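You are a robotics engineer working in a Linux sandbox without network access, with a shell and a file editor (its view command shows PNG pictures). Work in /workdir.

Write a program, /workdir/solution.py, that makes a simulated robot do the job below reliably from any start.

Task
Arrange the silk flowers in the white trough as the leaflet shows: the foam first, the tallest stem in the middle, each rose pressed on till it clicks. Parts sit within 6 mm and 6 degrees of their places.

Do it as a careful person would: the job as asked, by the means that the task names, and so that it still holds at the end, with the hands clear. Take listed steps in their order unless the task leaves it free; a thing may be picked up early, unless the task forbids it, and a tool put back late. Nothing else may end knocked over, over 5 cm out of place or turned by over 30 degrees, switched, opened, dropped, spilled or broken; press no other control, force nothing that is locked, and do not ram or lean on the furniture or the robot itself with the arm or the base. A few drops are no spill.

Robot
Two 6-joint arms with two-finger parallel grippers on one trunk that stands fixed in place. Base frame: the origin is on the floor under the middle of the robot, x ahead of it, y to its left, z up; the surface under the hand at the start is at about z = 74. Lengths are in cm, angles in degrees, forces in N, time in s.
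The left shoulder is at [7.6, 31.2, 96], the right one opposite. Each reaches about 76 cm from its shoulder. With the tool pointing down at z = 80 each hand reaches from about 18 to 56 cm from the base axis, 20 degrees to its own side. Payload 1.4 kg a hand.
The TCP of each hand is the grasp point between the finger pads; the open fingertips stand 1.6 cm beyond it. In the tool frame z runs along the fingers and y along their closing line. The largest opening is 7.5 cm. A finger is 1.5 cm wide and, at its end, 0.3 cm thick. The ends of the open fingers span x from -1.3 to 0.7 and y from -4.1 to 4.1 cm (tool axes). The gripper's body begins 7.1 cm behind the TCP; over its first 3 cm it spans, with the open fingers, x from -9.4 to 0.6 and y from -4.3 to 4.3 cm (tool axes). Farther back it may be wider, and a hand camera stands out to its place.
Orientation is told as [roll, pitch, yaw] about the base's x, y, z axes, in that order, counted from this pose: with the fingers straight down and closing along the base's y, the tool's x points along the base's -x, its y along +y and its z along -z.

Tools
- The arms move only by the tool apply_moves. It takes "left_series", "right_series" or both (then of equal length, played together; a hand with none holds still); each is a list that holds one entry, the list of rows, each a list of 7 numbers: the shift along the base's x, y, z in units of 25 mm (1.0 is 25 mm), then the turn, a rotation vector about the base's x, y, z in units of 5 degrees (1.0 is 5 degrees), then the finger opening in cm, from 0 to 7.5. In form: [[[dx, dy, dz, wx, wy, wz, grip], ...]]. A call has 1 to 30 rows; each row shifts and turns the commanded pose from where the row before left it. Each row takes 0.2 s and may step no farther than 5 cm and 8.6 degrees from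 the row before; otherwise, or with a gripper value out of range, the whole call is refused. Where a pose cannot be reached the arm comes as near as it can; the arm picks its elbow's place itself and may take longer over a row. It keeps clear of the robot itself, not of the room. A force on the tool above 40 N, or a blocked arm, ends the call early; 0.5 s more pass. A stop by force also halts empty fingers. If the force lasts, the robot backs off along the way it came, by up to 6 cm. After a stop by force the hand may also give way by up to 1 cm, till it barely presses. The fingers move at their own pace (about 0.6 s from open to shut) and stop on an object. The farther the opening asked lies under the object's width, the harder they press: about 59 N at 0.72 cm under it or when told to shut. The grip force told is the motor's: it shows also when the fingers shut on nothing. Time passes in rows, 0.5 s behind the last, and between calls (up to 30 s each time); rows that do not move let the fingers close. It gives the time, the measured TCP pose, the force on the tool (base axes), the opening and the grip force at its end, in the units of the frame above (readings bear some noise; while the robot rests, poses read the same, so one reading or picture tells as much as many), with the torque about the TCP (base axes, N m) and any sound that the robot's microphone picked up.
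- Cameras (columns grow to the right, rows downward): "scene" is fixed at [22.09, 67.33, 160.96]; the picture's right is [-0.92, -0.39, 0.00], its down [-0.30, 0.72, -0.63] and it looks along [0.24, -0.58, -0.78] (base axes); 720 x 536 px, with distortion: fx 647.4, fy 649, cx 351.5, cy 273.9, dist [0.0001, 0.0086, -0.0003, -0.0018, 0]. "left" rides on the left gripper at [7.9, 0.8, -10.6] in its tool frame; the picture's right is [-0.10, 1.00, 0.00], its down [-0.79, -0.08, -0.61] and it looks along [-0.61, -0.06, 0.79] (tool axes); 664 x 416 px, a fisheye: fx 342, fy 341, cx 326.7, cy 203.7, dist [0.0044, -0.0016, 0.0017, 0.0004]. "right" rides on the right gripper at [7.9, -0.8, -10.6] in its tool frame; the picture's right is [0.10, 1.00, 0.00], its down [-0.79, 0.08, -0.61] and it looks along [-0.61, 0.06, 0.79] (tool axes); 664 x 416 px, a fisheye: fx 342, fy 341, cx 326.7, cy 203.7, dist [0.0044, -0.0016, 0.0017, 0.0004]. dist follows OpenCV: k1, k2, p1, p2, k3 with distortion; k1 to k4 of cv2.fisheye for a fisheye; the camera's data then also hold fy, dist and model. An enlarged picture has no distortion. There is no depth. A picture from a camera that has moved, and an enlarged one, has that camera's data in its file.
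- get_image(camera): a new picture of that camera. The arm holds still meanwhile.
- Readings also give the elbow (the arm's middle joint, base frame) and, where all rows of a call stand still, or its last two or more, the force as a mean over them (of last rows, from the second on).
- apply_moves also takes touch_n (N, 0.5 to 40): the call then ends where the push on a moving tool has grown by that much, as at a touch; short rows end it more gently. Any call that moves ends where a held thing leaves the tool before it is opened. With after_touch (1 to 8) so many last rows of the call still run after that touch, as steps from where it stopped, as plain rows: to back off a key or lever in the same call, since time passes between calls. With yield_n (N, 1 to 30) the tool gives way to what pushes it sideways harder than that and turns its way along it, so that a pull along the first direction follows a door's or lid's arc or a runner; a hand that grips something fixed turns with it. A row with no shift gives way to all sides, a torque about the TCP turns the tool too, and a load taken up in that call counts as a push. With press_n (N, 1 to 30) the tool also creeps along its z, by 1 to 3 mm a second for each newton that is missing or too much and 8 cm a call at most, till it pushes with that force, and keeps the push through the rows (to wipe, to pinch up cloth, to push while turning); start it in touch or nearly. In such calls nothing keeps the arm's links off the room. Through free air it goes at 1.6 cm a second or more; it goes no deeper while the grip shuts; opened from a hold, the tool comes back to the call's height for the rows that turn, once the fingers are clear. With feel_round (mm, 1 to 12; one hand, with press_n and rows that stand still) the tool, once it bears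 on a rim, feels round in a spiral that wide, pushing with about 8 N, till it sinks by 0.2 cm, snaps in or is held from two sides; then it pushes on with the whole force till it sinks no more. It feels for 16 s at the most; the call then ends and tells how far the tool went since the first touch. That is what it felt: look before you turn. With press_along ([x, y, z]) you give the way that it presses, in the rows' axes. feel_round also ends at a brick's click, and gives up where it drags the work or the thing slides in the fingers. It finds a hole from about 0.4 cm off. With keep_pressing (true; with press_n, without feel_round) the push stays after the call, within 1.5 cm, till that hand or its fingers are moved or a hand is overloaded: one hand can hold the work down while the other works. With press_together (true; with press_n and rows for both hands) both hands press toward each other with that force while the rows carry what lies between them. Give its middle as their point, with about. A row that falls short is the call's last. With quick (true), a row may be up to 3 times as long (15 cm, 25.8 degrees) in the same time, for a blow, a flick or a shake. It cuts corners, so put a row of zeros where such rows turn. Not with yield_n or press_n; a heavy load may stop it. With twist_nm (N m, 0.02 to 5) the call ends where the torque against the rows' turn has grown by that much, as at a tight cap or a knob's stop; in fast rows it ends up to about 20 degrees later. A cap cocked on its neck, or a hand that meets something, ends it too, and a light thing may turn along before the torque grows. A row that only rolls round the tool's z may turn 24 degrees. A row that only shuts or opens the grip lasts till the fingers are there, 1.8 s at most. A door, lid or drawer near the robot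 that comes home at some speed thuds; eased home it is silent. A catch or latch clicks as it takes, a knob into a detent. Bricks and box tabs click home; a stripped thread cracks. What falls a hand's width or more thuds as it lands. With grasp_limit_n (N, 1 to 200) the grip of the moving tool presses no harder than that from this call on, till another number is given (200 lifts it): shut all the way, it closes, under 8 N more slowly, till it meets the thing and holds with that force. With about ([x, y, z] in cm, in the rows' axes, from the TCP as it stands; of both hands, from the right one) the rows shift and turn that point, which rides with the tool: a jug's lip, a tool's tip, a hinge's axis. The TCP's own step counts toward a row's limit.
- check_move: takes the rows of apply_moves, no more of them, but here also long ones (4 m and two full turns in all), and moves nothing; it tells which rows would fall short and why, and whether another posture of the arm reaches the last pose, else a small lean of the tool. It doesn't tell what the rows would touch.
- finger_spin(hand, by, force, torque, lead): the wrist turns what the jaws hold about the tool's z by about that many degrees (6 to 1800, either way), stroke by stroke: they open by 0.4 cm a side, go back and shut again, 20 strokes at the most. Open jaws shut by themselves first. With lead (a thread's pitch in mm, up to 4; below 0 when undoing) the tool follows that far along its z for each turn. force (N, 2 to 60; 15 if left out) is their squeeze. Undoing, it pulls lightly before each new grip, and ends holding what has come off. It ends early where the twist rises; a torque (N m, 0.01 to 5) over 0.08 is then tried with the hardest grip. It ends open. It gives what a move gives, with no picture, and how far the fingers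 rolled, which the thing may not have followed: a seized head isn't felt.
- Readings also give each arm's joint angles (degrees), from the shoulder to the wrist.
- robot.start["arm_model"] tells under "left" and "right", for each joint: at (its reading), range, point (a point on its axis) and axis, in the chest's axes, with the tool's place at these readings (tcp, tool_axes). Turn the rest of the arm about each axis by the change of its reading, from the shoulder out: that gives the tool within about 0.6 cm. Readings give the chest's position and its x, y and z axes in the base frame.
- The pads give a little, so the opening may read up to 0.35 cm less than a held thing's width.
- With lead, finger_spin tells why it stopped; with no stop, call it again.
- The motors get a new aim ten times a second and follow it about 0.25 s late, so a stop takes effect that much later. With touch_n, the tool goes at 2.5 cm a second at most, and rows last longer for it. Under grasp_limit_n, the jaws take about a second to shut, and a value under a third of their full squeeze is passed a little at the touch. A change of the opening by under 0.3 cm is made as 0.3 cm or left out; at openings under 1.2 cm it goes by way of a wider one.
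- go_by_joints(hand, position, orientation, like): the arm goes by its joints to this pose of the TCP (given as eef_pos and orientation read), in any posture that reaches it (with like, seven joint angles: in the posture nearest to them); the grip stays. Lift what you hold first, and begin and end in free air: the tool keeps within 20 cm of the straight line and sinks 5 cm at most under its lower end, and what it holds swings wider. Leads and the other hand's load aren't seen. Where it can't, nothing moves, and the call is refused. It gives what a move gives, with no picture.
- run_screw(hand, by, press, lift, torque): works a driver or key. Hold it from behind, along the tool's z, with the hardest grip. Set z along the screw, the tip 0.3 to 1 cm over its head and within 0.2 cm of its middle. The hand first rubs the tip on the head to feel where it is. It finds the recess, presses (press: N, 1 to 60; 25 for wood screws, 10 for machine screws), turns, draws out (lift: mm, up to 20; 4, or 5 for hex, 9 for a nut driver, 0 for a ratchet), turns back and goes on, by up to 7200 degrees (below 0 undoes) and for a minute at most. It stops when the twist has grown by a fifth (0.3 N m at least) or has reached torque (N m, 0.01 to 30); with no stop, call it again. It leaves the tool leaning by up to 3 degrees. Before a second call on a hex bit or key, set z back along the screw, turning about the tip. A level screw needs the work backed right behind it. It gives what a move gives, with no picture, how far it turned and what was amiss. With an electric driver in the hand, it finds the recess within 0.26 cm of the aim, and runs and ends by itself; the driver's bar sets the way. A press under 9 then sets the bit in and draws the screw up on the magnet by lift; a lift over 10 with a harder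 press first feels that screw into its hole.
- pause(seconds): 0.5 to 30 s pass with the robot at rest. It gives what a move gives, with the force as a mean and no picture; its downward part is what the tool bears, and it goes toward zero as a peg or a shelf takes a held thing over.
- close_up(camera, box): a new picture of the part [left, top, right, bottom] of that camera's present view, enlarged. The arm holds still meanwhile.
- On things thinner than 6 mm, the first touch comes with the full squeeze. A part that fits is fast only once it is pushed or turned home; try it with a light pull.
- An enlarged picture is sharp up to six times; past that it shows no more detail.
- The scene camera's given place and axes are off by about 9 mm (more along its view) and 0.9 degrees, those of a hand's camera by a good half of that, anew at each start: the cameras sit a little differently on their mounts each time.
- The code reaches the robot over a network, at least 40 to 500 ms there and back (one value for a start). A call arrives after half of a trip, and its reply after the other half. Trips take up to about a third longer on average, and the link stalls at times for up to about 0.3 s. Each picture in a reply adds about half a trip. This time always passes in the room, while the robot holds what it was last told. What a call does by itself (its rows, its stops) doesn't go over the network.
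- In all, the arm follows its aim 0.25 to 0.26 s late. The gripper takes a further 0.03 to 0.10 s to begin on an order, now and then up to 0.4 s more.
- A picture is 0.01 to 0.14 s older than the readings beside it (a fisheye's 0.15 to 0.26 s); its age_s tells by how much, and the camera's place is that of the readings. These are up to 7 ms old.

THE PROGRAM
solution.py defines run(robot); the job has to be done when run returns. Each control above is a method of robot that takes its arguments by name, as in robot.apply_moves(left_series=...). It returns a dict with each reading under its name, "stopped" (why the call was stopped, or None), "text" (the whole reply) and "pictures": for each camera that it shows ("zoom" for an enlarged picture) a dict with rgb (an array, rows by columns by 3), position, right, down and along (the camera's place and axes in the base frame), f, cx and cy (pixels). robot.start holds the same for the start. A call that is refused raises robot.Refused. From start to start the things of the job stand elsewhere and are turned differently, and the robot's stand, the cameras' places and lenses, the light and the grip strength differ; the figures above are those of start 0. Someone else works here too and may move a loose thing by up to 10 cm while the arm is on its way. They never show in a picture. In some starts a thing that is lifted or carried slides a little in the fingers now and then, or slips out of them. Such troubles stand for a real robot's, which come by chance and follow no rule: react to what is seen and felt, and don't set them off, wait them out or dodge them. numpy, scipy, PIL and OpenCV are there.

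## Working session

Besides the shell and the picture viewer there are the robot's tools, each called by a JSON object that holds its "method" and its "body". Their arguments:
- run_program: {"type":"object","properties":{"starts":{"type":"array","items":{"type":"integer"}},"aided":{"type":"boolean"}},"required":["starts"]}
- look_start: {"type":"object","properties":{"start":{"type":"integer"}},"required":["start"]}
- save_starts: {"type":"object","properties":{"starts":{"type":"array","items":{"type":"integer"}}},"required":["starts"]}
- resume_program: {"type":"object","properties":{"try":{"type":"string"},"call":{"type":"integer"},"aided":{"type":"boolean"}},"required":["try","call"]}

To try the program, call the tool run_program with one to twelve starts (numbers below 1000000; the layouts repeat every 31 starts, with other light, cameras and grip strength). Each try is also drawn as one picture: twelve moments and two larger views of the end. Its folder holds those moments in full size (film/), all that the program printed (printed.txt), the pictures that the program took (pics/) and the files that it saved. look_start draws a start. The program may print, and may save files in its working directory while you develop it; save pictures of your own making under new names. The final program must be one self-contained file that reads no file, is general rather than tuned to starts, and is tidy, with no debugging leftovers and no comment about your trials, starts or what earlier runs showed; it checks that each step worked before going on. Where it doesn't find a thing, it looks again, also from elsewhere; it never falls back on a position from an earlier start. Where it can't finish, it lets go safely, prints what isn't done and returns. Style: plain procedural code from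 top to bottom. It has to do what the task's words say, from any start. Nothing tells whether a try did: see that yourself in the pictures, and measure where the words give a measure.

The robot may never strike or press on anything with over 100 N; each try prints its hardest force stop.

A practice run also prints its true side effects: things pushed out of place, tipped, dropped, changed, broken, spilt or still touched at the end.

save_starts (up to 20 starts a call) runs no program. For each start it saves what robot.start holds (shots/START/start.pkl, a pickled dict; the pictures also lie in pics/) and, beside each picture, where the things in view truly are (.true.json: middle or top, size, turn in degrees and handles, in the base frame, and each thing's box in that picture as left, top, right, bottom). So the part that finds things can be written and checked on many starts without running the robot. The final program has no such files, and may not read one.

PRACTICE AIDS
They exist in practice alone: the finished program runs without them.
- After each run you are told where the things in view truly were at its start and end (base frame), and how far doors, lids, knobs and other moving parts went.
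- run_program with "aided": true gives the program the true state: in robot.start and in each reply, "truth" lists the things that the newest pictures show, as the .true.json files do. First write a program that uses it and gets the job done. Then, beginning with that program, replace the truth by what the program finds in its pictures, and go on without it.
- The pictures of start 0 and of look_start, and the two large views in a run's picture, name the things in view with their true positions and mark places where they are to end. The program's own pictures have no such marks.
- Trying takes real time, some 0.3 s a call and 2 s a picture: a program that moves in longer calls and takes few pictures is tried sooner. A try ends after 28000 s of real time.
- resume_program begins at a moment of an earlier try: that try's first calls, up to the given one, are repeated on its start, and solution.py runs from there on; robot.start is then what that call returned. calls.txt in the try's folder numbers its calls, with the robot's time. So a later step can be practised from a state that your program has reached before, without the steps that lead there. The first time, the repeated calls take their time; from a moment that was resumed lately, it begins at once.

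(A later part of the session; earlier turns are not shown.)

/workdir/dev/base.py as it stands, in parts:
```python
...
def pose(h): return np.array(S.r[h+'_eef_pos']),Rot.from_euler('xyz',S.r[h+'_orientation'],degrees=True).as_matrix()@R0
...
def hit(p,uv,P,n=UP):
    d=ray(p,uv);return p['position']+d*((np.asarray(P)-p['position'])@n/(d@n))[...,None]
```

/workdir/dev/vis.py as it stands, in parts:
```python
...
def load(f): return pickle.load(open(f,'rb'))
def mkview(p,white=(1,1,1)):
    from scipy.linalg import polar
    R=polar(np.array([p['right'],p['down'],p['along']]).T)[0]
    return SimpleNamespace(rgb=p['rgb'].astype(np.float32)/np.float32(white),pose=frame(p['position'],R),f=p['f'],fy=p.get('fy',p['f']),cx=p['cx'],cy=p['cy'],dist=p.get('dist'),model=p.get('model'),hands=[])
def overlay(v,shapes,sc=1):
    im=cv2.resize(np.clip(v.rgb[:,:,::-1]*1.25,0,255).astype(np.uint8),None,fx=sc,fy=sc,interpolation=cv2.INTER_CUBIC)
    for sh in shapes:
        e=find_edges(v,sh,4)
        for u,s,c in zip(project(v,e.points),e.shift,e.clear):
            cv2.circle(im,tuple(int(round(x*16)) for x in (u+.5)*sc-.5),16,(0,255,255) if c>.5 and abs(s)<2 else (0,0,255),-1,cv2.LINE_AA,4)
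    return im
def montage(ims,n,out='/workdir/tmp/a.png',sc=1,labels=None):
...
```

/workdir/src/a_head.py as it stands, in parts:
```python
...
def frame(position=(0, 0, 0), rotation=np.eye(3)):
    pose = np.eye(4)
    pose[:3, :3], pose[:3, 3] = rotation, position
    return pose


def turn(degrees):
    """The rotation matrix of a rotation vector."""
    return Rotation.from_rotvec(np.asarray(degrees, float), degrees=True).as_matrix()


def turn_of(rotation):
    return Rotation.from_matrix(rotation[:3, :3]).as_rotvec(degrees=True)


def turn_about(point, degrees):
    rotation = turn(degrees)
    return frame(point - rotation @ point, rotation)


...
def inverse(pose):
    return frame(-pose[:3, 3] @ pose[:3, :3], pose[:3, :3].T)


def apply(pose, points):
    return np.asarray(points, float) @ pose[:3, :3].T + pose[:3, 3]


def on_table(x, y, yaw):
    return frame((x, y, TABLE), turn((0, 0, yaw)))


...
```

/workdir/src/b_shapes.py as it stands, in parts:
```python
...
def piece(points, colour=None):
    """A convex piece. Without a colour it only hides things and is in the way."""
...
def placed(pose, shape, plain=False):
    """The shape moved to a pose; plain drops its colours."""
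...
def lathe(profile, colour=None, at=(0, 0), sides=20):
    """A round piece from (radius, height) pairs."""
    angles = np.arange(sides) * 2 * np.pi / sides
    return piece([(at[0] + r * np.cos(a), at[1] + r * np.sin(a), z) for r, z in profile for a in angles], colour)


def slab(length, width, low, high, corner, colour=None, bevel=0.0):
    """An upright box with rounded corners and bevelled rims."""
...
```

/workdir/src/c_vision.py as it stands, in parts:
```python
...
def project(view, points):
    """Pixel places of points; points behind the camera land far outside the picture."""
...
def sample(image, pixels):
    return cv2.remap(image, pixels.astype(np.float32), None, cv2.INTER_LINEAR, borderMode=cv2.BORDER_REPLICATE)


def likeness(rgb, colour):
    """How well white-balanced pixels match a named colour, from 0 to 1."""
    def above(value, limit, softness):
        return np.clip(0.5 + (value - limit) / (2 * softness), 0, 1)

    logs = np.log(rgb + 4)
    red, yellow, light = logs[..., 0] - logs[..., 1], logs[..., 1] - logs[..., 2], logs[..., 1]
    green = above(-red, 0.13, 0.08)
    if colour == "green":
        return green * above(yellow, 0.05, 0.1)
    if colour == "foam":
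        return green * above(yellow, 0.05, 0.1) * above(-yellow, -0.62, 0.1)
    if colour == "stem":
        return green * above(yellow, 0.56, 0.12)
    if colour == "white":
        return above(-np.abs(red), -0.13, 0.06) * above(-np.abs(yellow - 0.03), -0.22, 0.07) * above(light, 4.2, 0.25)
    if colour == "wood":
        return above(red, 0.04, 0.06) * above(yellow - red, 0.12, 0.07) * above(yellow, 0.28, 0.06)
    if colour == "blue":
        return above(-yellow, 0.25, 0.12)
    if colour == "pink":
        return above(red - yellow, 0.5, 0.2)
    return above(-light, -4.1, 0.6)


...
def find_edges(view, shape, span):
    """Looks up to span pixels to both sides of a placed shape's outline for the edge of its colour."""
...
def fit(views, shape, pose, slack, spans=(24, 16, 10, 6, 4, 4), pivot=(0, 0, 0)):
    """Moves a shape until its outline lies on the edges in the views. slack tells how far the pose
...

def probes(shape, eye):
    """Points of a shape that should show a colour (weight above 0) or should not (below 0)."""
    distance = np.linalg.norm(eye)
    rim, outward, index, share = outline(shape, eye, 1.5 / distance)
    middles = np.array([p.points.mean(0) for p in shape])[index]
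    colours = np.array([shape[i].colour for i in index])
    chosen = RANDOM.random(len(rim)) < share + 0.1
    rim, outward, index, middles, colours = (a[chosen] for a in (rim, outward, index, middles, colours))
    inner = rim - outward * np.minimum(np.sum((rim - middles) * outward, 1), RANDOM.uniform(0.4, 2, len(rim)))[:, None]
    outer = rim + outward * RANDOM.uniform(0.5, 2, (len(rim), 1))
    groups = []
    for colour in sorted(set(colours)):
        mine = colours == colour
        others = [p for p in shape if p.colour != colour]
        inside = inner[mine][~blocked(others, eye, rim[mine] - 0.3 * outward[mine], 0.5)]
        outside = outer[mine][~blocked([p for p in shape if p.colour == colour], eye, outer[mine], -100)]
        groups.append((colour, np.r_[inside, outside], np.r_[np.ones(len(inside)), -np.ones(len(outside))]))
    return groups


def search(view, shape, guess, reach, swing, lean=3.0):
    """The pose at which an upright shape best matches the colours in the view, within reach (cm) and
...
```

```bash
cd /workdir; cat > dev/models.py <<'E'
from vis import *
D=dict(pitch=4.2,ro=1.0,ri=0.75,fl=29.2,fw=5.4,fh=6.6,tl=30.8,tw=7.0,th=5.75,tc=.7,tb=.15,pl=20,pw=15.6,ph=1.2,tr=1.0,tt=4.1,rl=20,rw=14,rh=1.3,cr=1.28,ct=2.1,sr=.35,kr=.7,pc=.2,pb=.1)
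def foam(D=D): return [slab(D['fl'],D['fw'],0,D['fh'],.02,'green')]+[lathe([(D['ro'],D['fh']),(D['ro'],D['fh']+.02)],'white',(k*D['pitch'],0),12) for k in range(-3,4)]
def trough(D=D): return [slab(D['tl'],D['tw'],0,D['th'],D['tc'],'white',D['tb'])]
def stem(L,D=D): return [lathe([(D['sr'],0),(D['sr'],L-2.8)],'stem'),lathe([(D['sr'],L-2.9),(D['kr'],L-2.1),(D['kr'],L-.9)],'stem')]
TUBES=[(7.5,4.5,17.9),(0,4.5,14.3),(-7.5,4.5,14.3),(3.75,-.5,10.7),(-3.75,-.5,10.7),(7.5,-5.5,0),(-7.5,-5.5,0)]
def stemstand(D=D):
    s=[slab(D['pl'],D['pw'],0,D['ph'],D['pc'],'wood',D['pb'])]
    for x,y,L in TUBES:
        s+=[lathe([(D['tr'],D['ph']),(D['tr'],D['tt'])],'wood',(x,y))]
        s+=[lathe([(.35,4.1),(.35,7 if not L else 8.5)],'green',(x,y))]
        if not L: s+=[lathe([(1.5,7),(1.5,13)],None,(x,y))]
    return s
CUPS=[(-3.5,-3.5,'pink'),(3.5,-3.5,'blue'),(0,4,'blue'),(-7,4,'white'),(7,4,'white')]
def rosestand(D=D):
    s=[slab(D['rl'],D['rw'],0,D['rh'],D['pc'],'wood',D['pb'])]
    for x,y,c in CUPS:
        s+=[lathe([(D['cr'],D['rh']),(D['cr'],D['ct'])],'wood',(x,y))]
        s+=[lathe([(.7,2.1),(1.8,3.8),(1.8,5),(.8,5.3)],c,(x,y))]
    return s
def fingers(w):
    s=[]
    for k in (-1,1):
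        s+=[piece([(x,k*(w/2+t),z) for x,z,T in [(.7,1.8,.4),(-.7,1.8,.4),(.7,-1,.95),(-3,-1,.7)] for t in (-.1,T)]),
            piece([(x,k*(w/2+t),z) for x,z,T in [(.7,-1,.95),(-3,-1,.7),(.7,-7,3.6),(-9.4,-7,3.6),(-9.4,-5.3,2)] for t in (-.1,T)])]
    return s+[box((-9.4,.9),(-5,5),(-10,-6.5))]
def getview(f):
    d=load(f);p=d['pic'];v=mkview(p);r=d['r']
    for h in ('left','right'):
        T=frame(r[h+'_eef_pos'],Rotation.from_euler('xyz',r[h+'_orientation'],degrees=True).as_matrix()@np.diag([-1.,1,-1]))
        if np.linalg.norm(T[:3,3]-v.pose[:3,3])<14: v.hands=placed(T,fingers(r[h+'_width']));v.tool=T;v.hand=h
    v.r=r
    return v
E
cat > tmp/t.py <<'E'
import sys; sys.path.insert(0,'/workdir/dev')
from models import *
import json
M=dict(foam=foam,trough=trough,stems=stemstand,roses=rosestand)
N=dict(foam='foam block',trough='white trough',stems='stem stand',roses='flower head stand')
out=[];ims=[]
for s in (7,9):
    T={t['name']:t for c in ['scene','left','right'] for t in json.load(open(f'shots/{s}/pics/000_{c}.true.json'))['things']}
    fs=sorted(glob.glob(f'runs/009_start{s}/p0*.pkl'))
    for i in range(0,len(fs),3):
        k=fs[i].split('_')[-1][:-4];V=[getview(f) for f in fs[i:i+3]]
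        t=T[N[k]];g=on_table(t['centre'][0],t['centre'][1],t['yaw']);sh=M[k]()
        t0=time.time();p,val=search(V[0],sh,frame((3,-4,0))@g@frame(rotation=turn((0,0,15))),12,45);t1=time.time()
        p2,q=fit(V[:1],sh,p,(2,2,2,5,5,5),(10,6,4,4));t2=time.time()
        p3,q3=fit(V,sh,p2,(2,2,2,5,5,5),(10,6,4,4))
        print(s,k,V[0].hand,'%.1f %.1f'%(t1-t0,t2-t1),'val %.2f q %.2f %.2f'%(val,q,q3),*[np.r_[(P[:3,3]-g[:3,3]),turn_of(P@inverse(g))] for P in (p,p2,p3)])
        out.append((k,fs[i:i+3],p3))
        if s==9 and i//3 in (0,2,3,4,6,7): ims.append(overlay(V[1],[placed(p3,sh)]))
pickle.dump(out,open('tmp/fits.pkl','wb'));montage(ims,3,sc=.8)
E
python3 tmp/t.py
```

```text
7 stems left 0.3 0.0 val 0.61 q 0.85 0.37 [-0.92  1.23 -2.75  1.92 -0.6   5.04] [-2.07  1.01 -1.42  0.76  4.82  2.83] [-2.04  1.05 -1.35  0.89  4.83  2.95]
7 stems left 0.3 0.0 val 0.58 q 0.89 0.42 [-1.21 -0.03 -1.63  0.58  3.49  1.25] [-1.35 -0.33 -1.72 -1.5   5.56  2.22] [-1.33 -0.3  -1.67 -1.77  5.13  2.06]
7 foam left 0.2 0.0 val 0.57 q 0.72 0.49 [ 0.52  2.64 -1.44  0.12 -0.16  0.83] [-0.07  3.11 -0.96  2.71  2.86  1.86] [-0.2   3.23 -0.71  3.24  2.74  2.41]
7 trough left 0.1 0.0 val 0.89 q 0.87 0.84 [ 1.75  2.45 -3.29 -2.07 -1.63 -2.16] [ 2.25  3.23 -4.15  1.82 -1.85  1.39] [ 2.19  3.31 -3.94  2.89 -2.15  2.39]
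7 roses right 0.3 0.0 val 0.81 q 0.63 0.22 [ 1.4  -0.39 -0.85  2.48 -0.06 -5.62] [ 1.45 -0.52 -0.28  3.15 -0.79 -7.24] [ 1.48 -0.47 -0.25  3.05 -1.05 -7.25]
7 roses right 0.3 0.0 val 0.71 q 0.47 0.18 [ 1.02 -0.71  0.48  4.54 -0.64 -7.44] [ 1.57 -0.31  0.34  5.04  0.36 -5.7 ] [ 1.53 -0.27  0.37  4.99  0.27 -5.68]
7 trough right 0.1 0.0 val 0.91 q 0.79 0.72 [ 3.02  3.72 -0.21  2.36 -1.37 -4.64] [ 3.55  4.95 -1.01  4.3  -0.43 -6.41] [ 3.25  4.81 -0.83  4.44  1.98 -6.19]
7 foam right 0.2 0.0 val 0.62 q 0.63 0.43 [ 2.1   7.81 -1.69  0.1   3.21 -8.17] [ 1.41  6.8  -0.65  1.53  7.56 -7.6 ] [ 1.3   7.4  -0.63  4.27 10.08 -6.11]
7 foam right 0.2 0.0 val 0.67 q 0.70 0.52 [ 1.07  0.97 -0.14  3.52  0.35 -6.9 ] [ 0.96  1.05 -0.69  3.27  1.09 -7.29] [ 0.89  1.14 -0.6   3.43  1.22 -7.24]
9 stems left 0.3 0.0 val 0.55 q 0.58 0.31 [-1.48 -0.31  0.47 -0.65  0.15 -2.29] [-0.93  0.1   0.25  1.46  0.84 -0.98] [-0.9   0.12  0.24  2.    0.71 -0.7 ]
9 stems left 0.3 0.0 val 0.57 q 0.75 0.31 [-0.96  0.57 -0.34  2.12  0.25 -0.75] [-1.14  0.55 -0.22  1.71  1.   -0.75] [-1.06  0.55 -0.25  1.52  0.7  -1.06]
9 foam left 0.2 0.0 val 0.43 q 0.58 0.36 [ 0.15  0.04 -0.11 -1.74  0.07 -2.88] [-0.3   0.34  0.08  0.44  0.33 -1.04] [-0.35  0.38  0.22  0.57  0.79 -0.82]
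9 trough left 0.1 0.0 val 0.51 q 0.55 0.51 [ 0.81  0.26 -0.62 -1.54  0.96 -3.35] [-0.22  0.38 -0.1  -0.52  0.55 -2.18] [-0.38  0.45  0.18  0.69 -0.02 -0.81]
9 roses right 0.3 0.0 val 0.70 q 0.61 0.24 [ 0.64 -0.13  0.67 -1.28  0.13  1.86] [ 1.39 -0.27  0.71 -2.16 -1.63  1.08] [ 1.45 -0.22  0.68 -2.22 -2.05  1.12]
9 roses right 0.3 0.0 val 0.66 q 0.43 0.27 [ 0.78 -0.23  0.72 -1.88 -2.45  4.4 ] [ 1.04 -0.37  0.92 -2.59 -2.25  0.96] [ 1.05 -0.36  0.93 -2.63 -2.16  1.26]
9 trough right 0.1 0.0 val 0.58 q 0.44 0.42 [ 3.92  5.46 -0.81  2.29  0.5   2.53] [ 3.48  4.99 -0.65  2.09 -0.94  3.36] [ 3.18  3.85 -0.35  3.25 -2.02  4.59]
9 foam right 0.2 0.0 val 0.48 q 0.54 0.27 [ 2.18  8.16 -1.96 -0.24 -0.32 -0.16] [ 1.42  6.48 -0.44  0.26  2.79  0.72] [ 1.25  6.08 -0.3  -0.45  3.59  0.33]
9 foam right 0.2 0.0 val 0.50 q 0.67 0.38 [ 1.05  2.3   0.33  1.14 -4.04  0.83] [ 1.06  2.26  0.23  1.46 -2.24  1.99] [ 1.02  2.28  0.26  1.39 -1.79  1.97]
```

View /workdir/tmp/a.png

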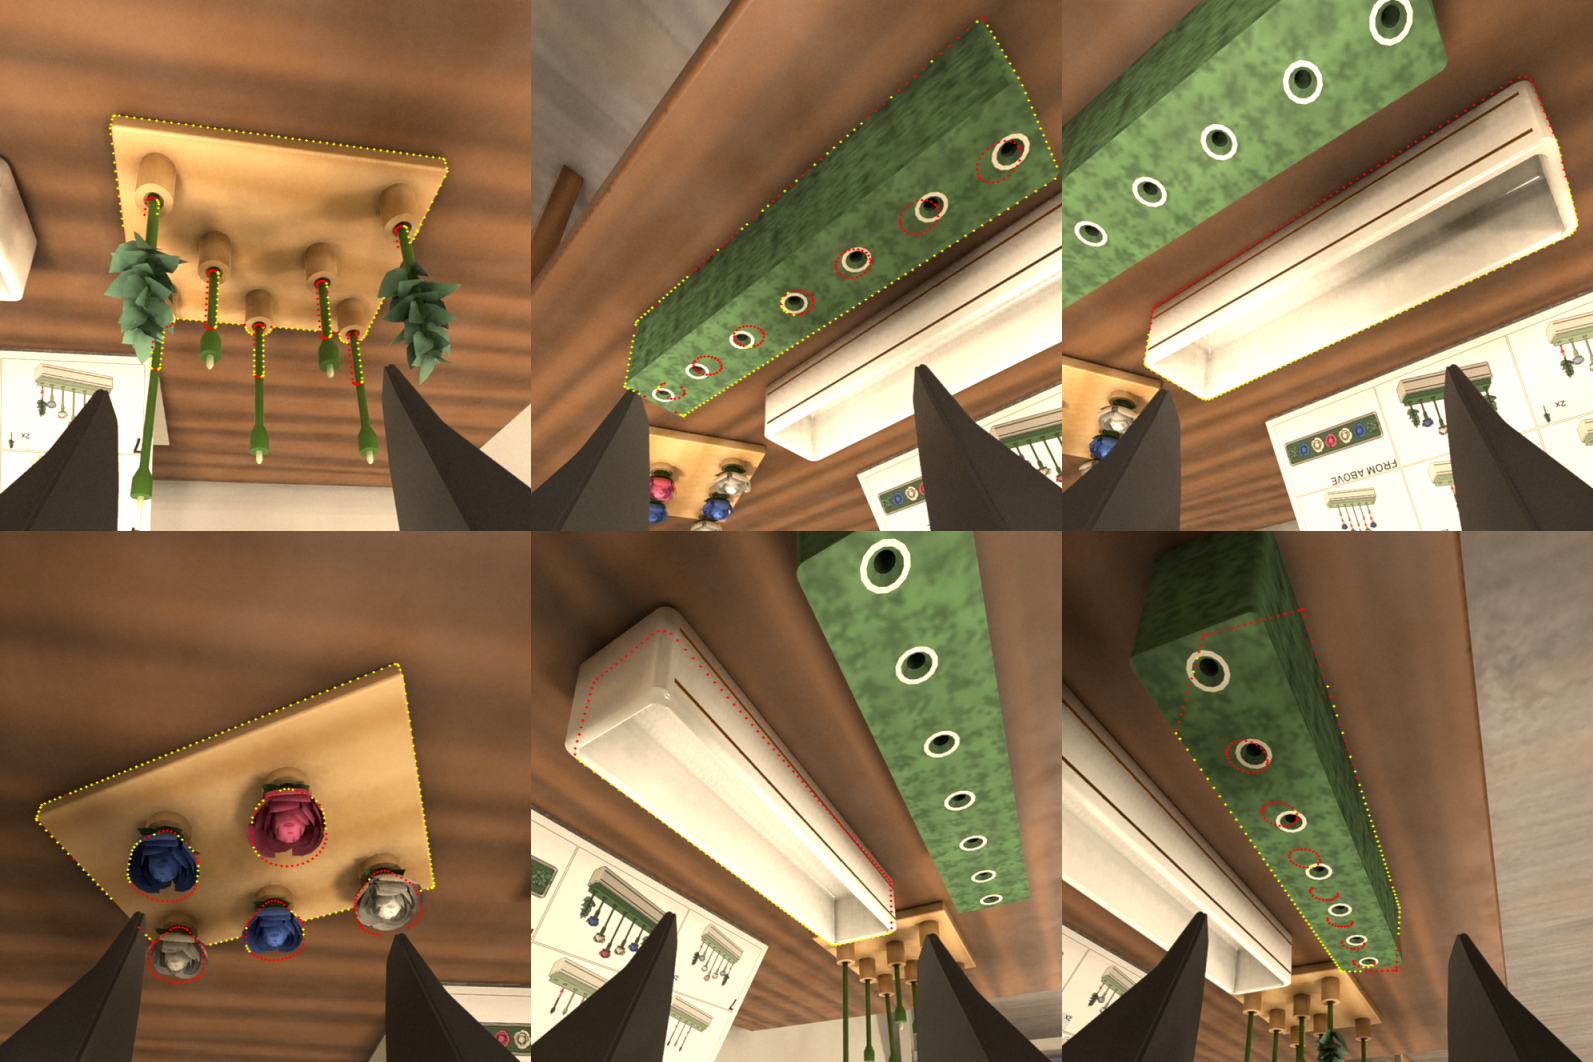

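```bash
cd /workdir; cat > tmp/t.py <<'E'
import sys; sys.path.insert(0,'/workdir/dev')
from models import *
import base
F=load('tmp/fits.pkl')
for k,fs,p in F:
    if k!='foam': continue
    V=[getview(f) for f in fs]
    sh=[slab(29.2,5.4,0,6.6,.4,'green')]
    p,q=fit(V[:2],sh,p,(2,2,2,5,5,5))
    if q<.6: continue
    v=V[1];w=(likeness(v.rgb*np.float32([.9,1,1.1]),'white')>.5).astype(np.uint8)
    cs,h=cv2.findContours(w,cv2.RETR_CCOMP,cv2.CHAIN_APPROX_NONE)
    pic=load(fs[1])['pic'];o=[]
    for c,hh in zip(cs,h[0]):
        if len(c)<20 or len(c)>400: continue
        X=apply(inverse(p),base.hit(pic,c[:,0],apply(p,(0,0,6.6)),p[:3,2]))
        if np.abs(X[:,1]).max()>1.5 or np.abs(X[:,0]).max()>15: continue
        m=(X.max(0)+X.min(0))/2;o.append((m[0],m[1],np.linalg.norm(X-m,axis=1).mean()))
    o=np.array(sorted(o));print(fs[0],round(q,2));print(o.T)
for k,fs,p in F:
    if k=='trough':
        v=getview(fs[1]);L=np.log(v.rgb+4)
        u=project(v,apply(p,[(x,-3.5,z) for x in (-5,) for z in (.3,1,2,3,5)]+[(-5,-y,0) for y in (3.9,4.5,6)])).astype(int)
        print(fs[1],*[(round(float(l[0]-l[1]),2),round(float(l[1]-l[2]),2),round(float(l[1]),1)) for l in L[u[:,1],u[:,0]]])
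E
python3 tmp/t.py
```

```text
runs/009_start7/p007_foam.pkl 0.99
[[-13.07  -9.21  -9.2   -4.59  -4.59   0.01   0.01   4.61   4.64   9.22   9.24  13.24  13.26]
 [  0.02   0.03   0.03   0.02   0.01   0.02   0.02   0.03   0.02   0.02   0.02   0.03   0.01]
 [  0.68   0.8    0.61   0.61   0.8    0.79   0.61   0.78   0.61   0.75   0.64   0.75   0.65]]
runs/009_start7/p022_foam.pkl 0.67
[[-11.36  -7.09  -2.13   2.78   2.85   7.83  12.85]
 [ -0.58  -0.55  -0.56  -0.56  -0.55  -0.54  -0.53]
 [  0.71   0.77   0.79   0.7    0.87   0.68   0.69]]
runs/009_start7/p025_foam.pkl 0.96
[[-13.26 -13.23  -4.62  -4.6   -0.01  -0.01   4.59   4.6    9.2    9.2   13.21  13.21]
 [ -0.     0.02  -0.01  -0.01  -0.01  -0.01  -0.    -0.01  -0.01  -0.    -0.01   0.  ]
 [  0.61   0.76   0.62   0.78   0.8    0.6    0.8    0.6    0.8    0.6    0.8    0.6 ]]
runs/009_start9/p007_foam.pkl 0.78
[[-13.2  -13.2   -9.19  -9.19  -4.59  -4.59   0.02   0.03   4.63   4.65   9.24   9.27  13.27  13.29]
 [  0.02   0.02   0.01   0.02   0.02   0.02   0.02   0.02   0.01   0.02   0.02   0.02   0.01   0.03]
 [  0.8    0.61   0.8    0.61   0.61   0.8    0.62   0.8    0.8    0.6    0.8    0.6    0.8    0.59]]
runs/009_start9/p022_foam.pkl 0.62
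[[-12.39  -8.08  -3.01   2.03   2.06   7.05   7.05  12.06  12.07]
 [ -0.57  -0.56  -0.55  -0.54  -0.53  -0.52  -0.52  -0.51  -0.51]
 [  0.67   0.68   0.68   0.69   0.91   0.69   0.91   0.7    0.9 ]]
runs/009_start9/p025_foam.pkl 0.92
[[-13.25 -13.24  -9.25  -9.23  -4.62  -4.62  -0.02  -0.     4.6    4.6    9.2    9.21  13.2   13.21]
 [  0.     0.01   0.     0.01  -0.01   0.01   0.     0.02   0.     0.01   0.01   0.01   0.01  -0.  ]
 [  0.6    0.8    0.6    0.81   0.8    0.61   0.8    0.61   0.61   0.8    0.61   0.8    0.61   0.8 ]]
runs/009_start7/p011_troughz.pkl (0.18, 0.27, 4.6) (0.09, 0.13, 4.8) (0.08, 0.12, 5.1) (0.07, 0.12, 5.2) (0.06, 0.11, 5.3) (0.16, 0.19, 4.1) (0.32, 0.23, 3.5) (0.26, 0.31, 4.1)
runs/009_start7/p020_troughz.pkl (0.14, 0.17, 5.0) (0.08, 0.11, 5.2) (0.07, 0.1, 5.4) (0.03, 0.09, 5.5) (0.0, 0.0, 5.6) (0.21, 0.2, 4.6) (0.28, 0.28, 4.2) (0.26, 0.29, 4.5)
runs/009_start9/p011_troughz.pkl (0.36, 0.42, 3.5) (0.21, 0.25, 4.2) (0.15, 0.21, 4.5) (0.14, 0.21, 5.0) (0.11, 0.2, 5.2) (0.33, 0.36, 3.8) (0.34, 0.34, 3.9) (0.31, 0.41, 4.2)
runs/009_start9/p020_troughz.pkl (0.25, 0.35, 4.6) (0.16, 0.21, 4.9) (0.12, 0.19, 5.1) (0.1, 0.17, 5.3) (0.0, 0.09, 5.6) (0.24, 0.28, 4.3) (0.3, 0.35, 4.1) (0.33, 0.33, 4.2)
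```

```bash
cd /workdir; python3 - <<'E'
import re
s=open('dev/models.py').read()
s=s.replace("def foam(D=D): return [slab(D['fl'],D['fw'],0,D['fh'],.02,'green')]+[lathe([(D['ro'],D['fh']),(D['ro'],D['fh']+.02)],'white',(k*D['pitch'],0),12) for k in range(-3,4)]",
"def foam(D=D): return [slab(D['fl'],D['fw'],0,D['fh'],D['fc'],'green')]+[lathe([(D['ro'],D['fh']),(D['ro'],D['fh']+.02)],'white',(k,0),12) for k in (-13.2,-9.2,-4.6,0,4.6,9.2,13.2)]")
s=s.replace("ro=1.0","ro=.82,fc=.4,s1=4.3,s2=1.5,sw=.12")
s=s.replace("def getview(f):\n    d=load(f);p=d['pic'];v=mkview(p);r=d['r']","""import functools,os
@functools.cache
def wb(d,h):
    m=np.median(cv2.imread(f'{d}/pics/000_{h}.png')[395:412,230:430,::-1].reshape(-1,3),0);return m/m[1]
def getview(f):
    d=load(f);p=d['pic'];v=mkview(p);r=d['r']""").replace("v.hand=h","v.hand=h;v.rgb/=np.float32(wb(os.path.dirname(f),h))")
open('dev/models.py','w').write(s)
E
cat > tmp/t.py <<'E'
import sys; sys.path.insert(0,'/workdir/dev')
from models import *
import json,base
from scipy.optimize import minimize
M=dict(foam=foam,trough=trough,stems=lambda D:[p for p in stemstand(D) if p.colour!='green'],roses=lambda D:[p if p.colour=='wood' else placed(np.eye(4),[p],True)[0] for p in rosestand(D)])
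F=load('tmp/fits.pkl')
# trough pose from the foam in the same picture
ims=[]
for k,fs,p in F:
    if k=='trough' and 'start7' in fs[0]:
        V=[getview(f) for f in fs]
        g=on_table(49.7,4.1,-90)
        p,val=search(V[1],trough(),g,9,15);p,q=fit(V[:2],trough(),p,(2,2,2,5,5,5),(10,6,4,4,4))
        print(val,q,p[:3,3]-g[:3,3],turn_of(p@inverse(g)))
        v=V[1];xs,zs=np.meshgrid(np.arange(-16.5,16.5,.03),np.arange(6.5,-.7,-.03))
        ims.append(np.clip(sample(v.rgb,project(v,apply(p,np.stack([xs,xs*0-3.5,zs],-1))))[:,:,::-1],0,255).astype(np.uint8))
        col=ims[-1][:,300:800,1].mean(1);print([round(zs[i,0],2) for i in range(2,len(col)-2) if col[i]==col[i-2:i+3].min() and col[i]<.75*col[max(0,i-6):i+6].max()])
        xs,ys=np.meshgrid(np.arange(-16.5,16.5,.03),np.arange(4,-4,-.03))
        ims.append(np.clip(sample(v.rgb,project(v,apply(p,np.stack([xs,ys,xs*0+5.75],-1))))[:,:,::-1]*.9,0,255).astype(np.uint8))
montage(ims,1)
for name,keys in (('foam',['fw','fh','fc','ro','fl']),('stems',['ph','tt','tr','pc','pb','pw']),('roses',['rh','pc','pb','rw'])):
    C=[]
    for k,fs,p in F:
        if k==name:
            V=[getview(f) for f in fs[:2]];p,q=fit(V[1:],M[k](D),p,(2,2,2,5,5,5))
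            if q>.7: C.append((V[1:],p))
            print(name,round(q,2),end='; ')
    def cost(x):
        d=dict(D);d.update(zip(keys,np.abs(x)));sh=M[name](d);c=0
        for V,p in C:
            p,q=fit(V,sh,p,(2,2,2,5,5,5),(4,4));e=find_edges(V[0],placed(p,sh),4);w=e.share*e.clear
            c+=w@np.log1p((e.shift/.5)**2)/w.sum()
        return c/len(C)
    x0=np.array([D[k] for k in keys]);r=minimize(cost,x0,method='Nelder-Mead',options=dict(maxfev=150,initial_simplex=np.r_[[x0],x0+.08*np.eye(len(x0))]))
    print('\n',name,cost(x0),r.fun,dict(zip(keys,r.x.round(3).tolist())))
E
python3 tmp/t.py
```

```text
0.9783548909445938 0.6412204961135956 [ 0.7   2.8  -2.52] [-2.92 -1.08 -3.41]
[]
0.9544629081219316 0.6487491709404248 [ 2.68  2.35 -0.44] [ 7.05 -2.59 -3.88]
[]
foam 1.0; foam 0.49; foam 0.98; foam 0.94; foam 0.49; foam 1.0; 
 foam 0.13089545671953107 0.0968436630635875 {'fw': 5.395, 'fh': 6.639, 'fc': 0.407, 'ro': 0.828, 'fl': 29.199}
stems 0.75; stems 0.65; stems 0.76; stems 0.65; 
 stems 0.3569007334801716 0.26599335501721943 {'ph': 1.164, 'tt': 4.133, 'tr': 1.041, 'pc': 0.223, 'pb': 0.128, 'pw': 15.592}
roses 0.46; roses 0.49; roses 0.82; roses 0.63; 
 roses 0.24467502350378426 0.18454804497203822 {'rh': 1.231, 'pc': 0.197, 'pb': 0.127, 'rw': 14.025}
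```

View /workdir/tmp/a.png

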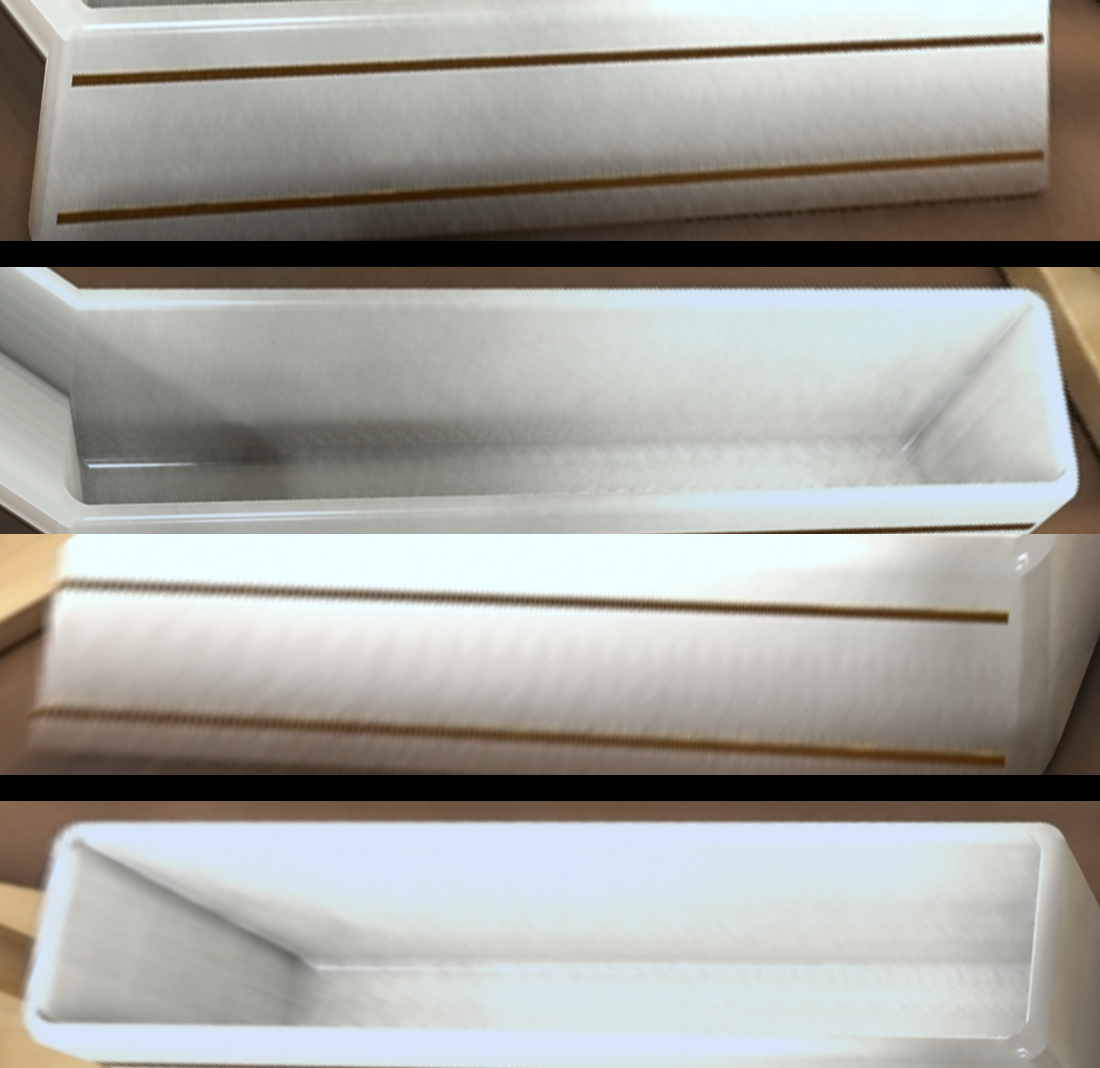

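```bash
cd /workdir; python3 - <<'E'
s=open('dev/models.py').read()
s=s.replace("def trough(D=D): return [slab(D['tl'],D['tw'],0,D['th'],D['tc'],'white',D['tb'])]",
"def trough(D=D): return [slab(D['tl'],D['tw'],0,D['th'],D['tc'],'white',D['tb'])]+[piece([(x,k*(D['tw']/2+y),z+dz) for x in (-D['sl'],D['sl']) for y in (0,.02) for dz in (-D['sw'],D['sw'])],'gold') for k in (-1,1) for z in (D['s1'],D['s2'])]")
s=s.replace("s1=4.3,s2=1.5,sw=.12","s1=4.75,s2=.9,sw=.14,sl=14.6").replace("ph=1.2,tr=1.0,tt=4.1","ph=1.2,tr=1.05,tt=4.15").replace("rh=1.3","rh=1.2").replace("pb=.1","pb=.13")
open('dev/models.py','w').write(s)
s=open('src/c_vision.py').read()
s=s.replace('''    if colour == "blue":''','''    if colour == "gold":
        return above(red, 0.0, 0.06) * above(yellow, 0.3, 0.15)
    if colour == "blue":''')
open('src/c_vision.py','w').write(s)
E
cat > tmp/t.py <<'E'
import sys; sys.path.insert(0,'/workdir/dev')
from models import *
import json,base
from scipy.optimize import minimize
F=load('tmp/fits.pkl');C=[];ims=[]
for k,fs,p in F:
    if k=='trough':
        V=[getview(f) for f in fs]
        g=on_table(49.7,4.1,-90)
        p,val=search(V[1],trough(),g,9,15);p,q=fit(V[1:2],trough(),p,(2,2,2,5,5,5),(24,24,16,16,10,6,4,4,4))
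        print(val,q,p[:3,3]-g[:3,3],turn_of(p@inverse(g)));C.append((V[1:2],p))
keys=['th','tc','tb','s1','s2','sw','sl','tw']
def cost(x):
    d=dict(D);d.update(zip(keys,np.abs(x)));sh=trough(d);c=0
    for V,p in C:
        p,q=fit(V,sh,p,(2,2,2,5,5,5),(6,4,4));e=find_edges(V[0],placed(p,sh),4);w=e.share*e.clear
        c+=(w@np.log1p((e.shift/.5)**2)+1.5*(e.share-w).sum())/e.share.sum()
    return c/len(C)
x0=np.array([D[k] for k in keys]);r=minimize(cost,x0,method='Nelder-Mead',options=dict(maxfev=400,initial_simplex=np.r_[[x0],x0+.1*np.eye(len(x0))]))
print(cost(x0),r.fun,dict(zip(keys,r.x.round(3).tolist())))
D.update(zip(keys,np.abs(r.x)))
for V,p in C:
    p,q=fit(V,trough(),p,(2,2,2,5,5,5));print(q,p[:3,3]-g[:3,3],turn_of(p@inverse(g)));ims.append(overlay(V[0],[placed(p,trough())])[:500])
montage(ims,2,sc=.9)
E
python3 tmp/t.py
```

```text
0.47089808171085684 0.7126928381227571 [ 0.84  1.41 -2.66] [ 2.81 -1.37  2.25]
0.44835997789836185 0.45655155674703385 [ 2.76  2.21 -0.36] [ 5.66 -5.77 -5.16]
0.4436815401677981 0.6636593461735298 [ 0.3   0.5  -0.34] [ 0.7  -2.92 -0.75]
0.5193693705843239 0.6393205049928987 [2.04 1.98 0.81] [ 1.23 -7.48  1.98]
1.166350822166982 0.5091753994972489 {'th': 5.693, 'tc': 0.767, 'tb': 0.288, 's1': 4.505, 's2': 1.255, 'sw': -0.114, 'sl': 14.813, 'tw': 6.94}
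0.9231364969861262 [-0.64  2.88 -1.12] [2.84 2.86 2.44]
0.4937026396395708 [ 2.62  1.91 -0.13] [ 3.96 -4.22 -6.59]
0.8720612623177398 [-0.4   0.47  0.44] [ 0.89 -1.07 -0.62]
0.5226453133379083 [2.22 2.13 0.93] [ 2.22 -9.44  3.03]
```

View /workdir/tmp/a.png

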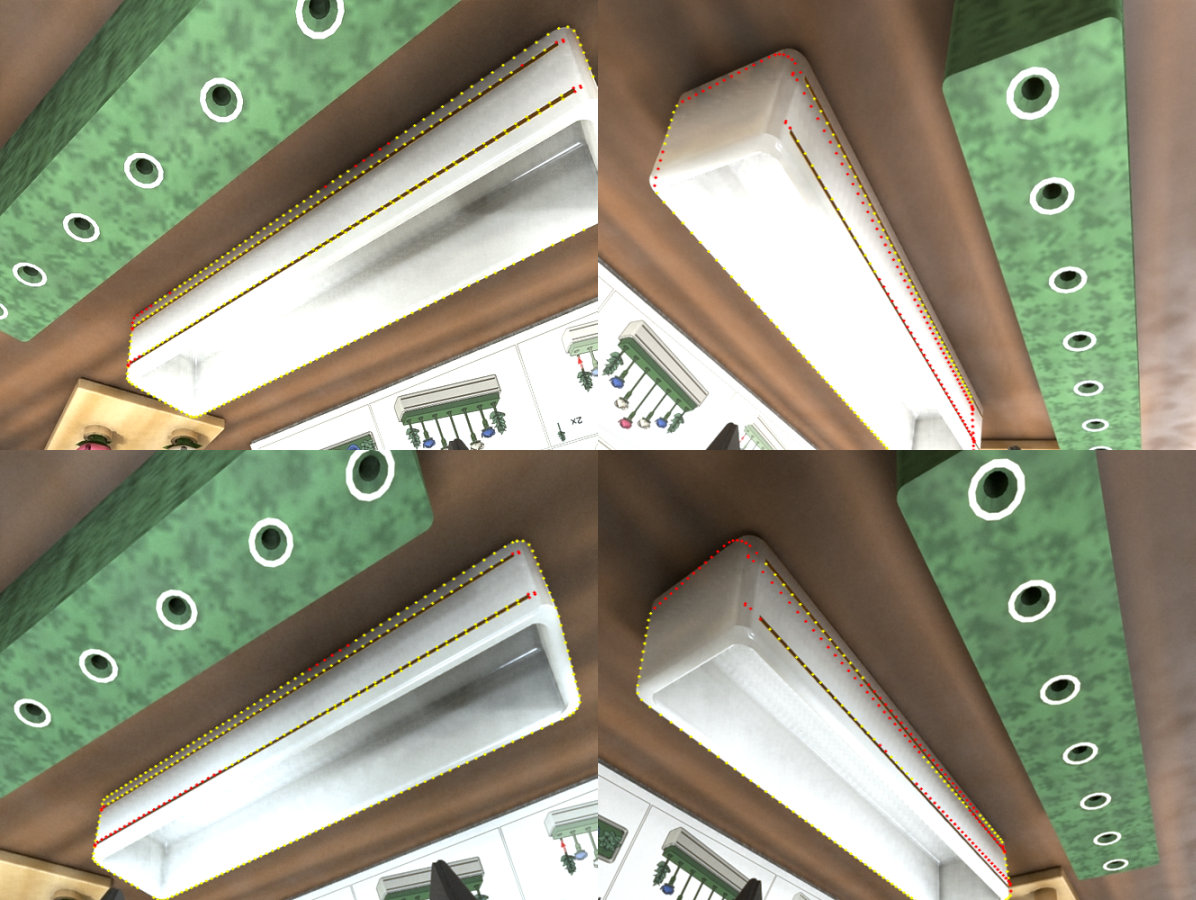

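```bash
cd /workdir; python3 - <<'E'
s=open('dev/models.py').read()
s=s.replace("for z in (D['s1'],D['s2'])]","for z in (D['s1'],D['s2'])]+[slab(31.4,7.5,-.3,.55,.8)]")
s=s.replace("s1=4.75,s2=.9,sw=.14,sl=14.6","s1=4.5,s2=1.25,sw=.11,sl=14.6").replace("th=5.75,tc=.7,tb=.15","th=5.7,tc=.78,tb=.28")
open('dev/models.py','w').write(s)
s=open('src/c_vision.py').read()
s=s.replace("above(red, 0.0, 0.06) * above(yellow, 0.3, 0.15)","above(red, 0.0, 0.06) * above(yellow, 0.2, 0.1)")
s=s.replace('''def probes(''','''def best_fit(views, shape, pose, slack, enough=0.85, pivot=(0, 0, 0)):
    """Like fit, but tries again from poses nearby while too little of the outline is found."""
    best = fit(views, shape, pose, slack, pivot=pivot)
    for k in range(12):
        if best[1] >= enough:
            break
        nudge = RANDOM.normal(size=6) * slack * 0.4
        start = (best[0] if k % 2 else pose) @ frame(nudge[:3]) @ turn_about(np.array(pivot, float), nudge[3:])
        best = max(best, fit(views, shape, start, slack, pivot=pivot), key=lambda result: result[1])
    return best


def probes(''')
open('src/c_vision.py','w').write(s)
s=open('tmp/t.py').read()
s=s.replace("p,q=fit(V[1:2],trough(),p,(2,2,2,5,5,5),(24,24,16,16,10,6,4,4,4))","p,q=best_fit(V[1:2],trough(),p,(2,2,2,5,5,5))").replace("montage(ims,2,sc=.9)","")
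open('tmp/t.py','w').write(s)
E
python3 tmp/t.py
```

```text
0.4301888823902173 0.9947073455902004 [-0.54  2.87 -1.25] [2.4  3.14 2.1 ]
0.4430014950281083 0.8004864055269841 [1.41 1.39 0.76] [ 4.35  1.97 -6.34]
0.4102783915724533 0.9459318685696717 [-0.31  0.45  0.32] [ 0.52 -0.74 -0.9 ]
0.45205930855326426 0.866855983705347 [1.37 1.51 1.41] [ 0.06 -4.07  0.82]
0.40636381825401163 0.3576195491025874 {'th': 5.655, 'tc': 0.801, 'tb': 0.314, 's1': 4.462, 's2': 1.272, 'sw': 0.112, 'sl': 14.607, 'tw': 7.031}
0.990703688117318 [-0.66  2.87 -1.09] [2.77 3.55 2.41]
0.790426018538734 [1.33 1.34 0.89] [ 4.23  2.3  -6.39]
0.9480288336296195 [-0.41  0.47  0.45] [ 0.82 -0.38 -0.66]
0.8596274144323598 [1.29 1.46 1.52] [-0.06 -3.74  0.72]
```

```bash
cd /workdir; cat >> dev/models.py <<'E'
G=dict(xn=.6,xf=-.45,zt=1.6,t0=.24,t1=.75,xf2=-2.7,y0=0.,y1=0.,t2=.45)
def tips(w,G=G):
    s=[]
    for k in (-1,1):
        s+=[piece([(x,k*(w/2+y),z) for x,y,z in [(G['xn'],G['y0'],G['zt']),(G['xf'],G['y0'],G['zt']),(G['xn'],G['t0'],G['zt']),(G['xf'],G['t0'],G['zt']),(G['xn'],G['y1'],-.9),(G['xf2'],G['y1'],-.9),(G['xn'],G['t1'],-.9),(G['xf2'],G['t2'],-.9)]],'dark'),
            box((-6,.9),(k*(w/2-1),k*(w/2+2)),(-4,-.7))]
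    return s
E
cat > tmp/t.py <<'E'
import sys; sys.path.insert(0,'/workdir/dev')
from models import *
from scipy.optimize import minimize
fs=glob.glob('runs/007_start10/p00[258]*.pkl')+glob.glob('runs/007_start10/p01[13]*.pkl')+glob.glob('runs/009_start?/p00[25]*.pkl')+glob.glob('runs/009_start?/p01[17]*.pkl')+glob.glob('runs/009_start?/p02[0]*.pkl')
C=[];SL=(.5,.5,.5,.5,.5,.7)
for f in sorted(fs):
    v=getview(f);v.hands=[];w=v.r[v.hand+'_width'];p,q=best_fit([v],tips(w),v.tool,SL);C.append((v,w,p,f))
    d=inverse(v.tool)@p;print(f,v.hand,round(q,2),d[:3,3],turn_of(d))
keys=['xf','t0','t1','xf2','y0','y1']
def cost(x):
    d=dict(G);d.update(zip(keys,x));c=0
    for v,w,p,f in C:
        sh=tips(w,d);p,q=fit([v],sh,p,(.5,.5,.5,.1,.1,.5),(4,4));e=find_edges(v,placed(p,sh),4);w=e.share*e.clear
        c+=(w@np.log1p((e.shift/.5)**2)+1.5*(e.share-w).sum())/e.share.sum()
    return c/len(C)
x0=np.array([G[k] for k in keys]);r=minimize(cost,x0,method='Nelder-Mead',options=dict(maxfev=150,initial_simplex=np.r_[[x0],x0+.06*np.eye(len(x0))]))
print(cost(x0),r.fun,dict(zip(keys,r.x.round(3).tolist())));G.update(zip(keys,r.x));ims=[]
for v,w,p,f in C:
    p,q=best_fit([v],tips(w),v.tool,SL);d=inverse(v.tool)@p;print(f,v.hand,round(q,2),d[:3,3],turn_of(d))
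    if 'p002' in f and 'start10' in f: ims.append(overlay(v,[placed(p,tips(w))],2)[400:850,100:1200])
    if 'p013' in f: ims.append(overlay(v,[placed(p,tips(w))])[:400])
montage(ims,1)
E
python3 tmp/t.py | tail -16
```

```text
0.8619637019893164 0.6628470705313215 {'xf': -0.466, 't0': 0.277, 't1': 0.72, 'xf2': -2.67, 'y0': -0.011, 'y1': 0.015}
runs/007_start10/p002_leftz.pkl left 0.75 [ 0.55  0.19 -0.26] [-0.47 -0.13  0.22]
runs/007_start10/p005_rightz.pkl right 0.71 [ 0.05 -0.19 -0.  ] [-0.46  0.28 -0.23]
runs/007_start10/p008_leftz.pkl left 0.74 [ 0.59  0.06 -0.39] [0.41 0.26 0.45]
runs/007_start10/p011_rightz.pkl right 0.87 [ 0.1  -0.24 -0.06] [-0.69 -0.14 -0.57]
runs/007_start10/p013_leftz.pkl left 0.61 [-0.05  0.14  0.16] [-0.15  0.22  0.41]
runs/009_start7/p002_stemsz.pkl left 0.78 [-0.16  0.17 -0.52] [-0.26  0.03  0.65]
runs/009_start7/p005_stemsz.pkl left 0.73 [-0.13  0.15 -0.52] [-0.42  0.2   0.73]
runs/009_start7/p011_troughz.pkl left 0.66 [-0.15  0.22 -0.51] [-0.77  0.    0.08]
runs/009_start7/p017_rosesz.pkl right 0.86 [-0.59 -0.3   0.89] [ 0.62 -0.28  0.19]
runs/009_start7/p020_troughz.pkl right 0.63 [-0.62 -0.38  0.83] [ 0.09 -0.24 -0.09]
runs/009_start9/p002_stemsz.pkl left 0.82 [ 0.7  -0.25 -0.63] [0.05 0.24 0.02]
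runs/009_start9/p005_stemsz.pkl left 0.45 [ 0.62 -0.29 -0.1 ] [ 0.08  0.29 -0.16]
runs/009_start9/p011_troughz.pkl left 0.63 [ 0.75 -0.25 -0.6 ] [-0.58  0.4  -0.01]
runs/009_start9/p017_rosesz.pkl right 0.86 [-0.37  0.34  0.3 ] [ 0.09 -0.2  -0.16]
runs/009_start9/p020_troughz.pkl right 0.86 [-0.38  0.37  0.28] [ 0.06 -0.01 -0.13]
```

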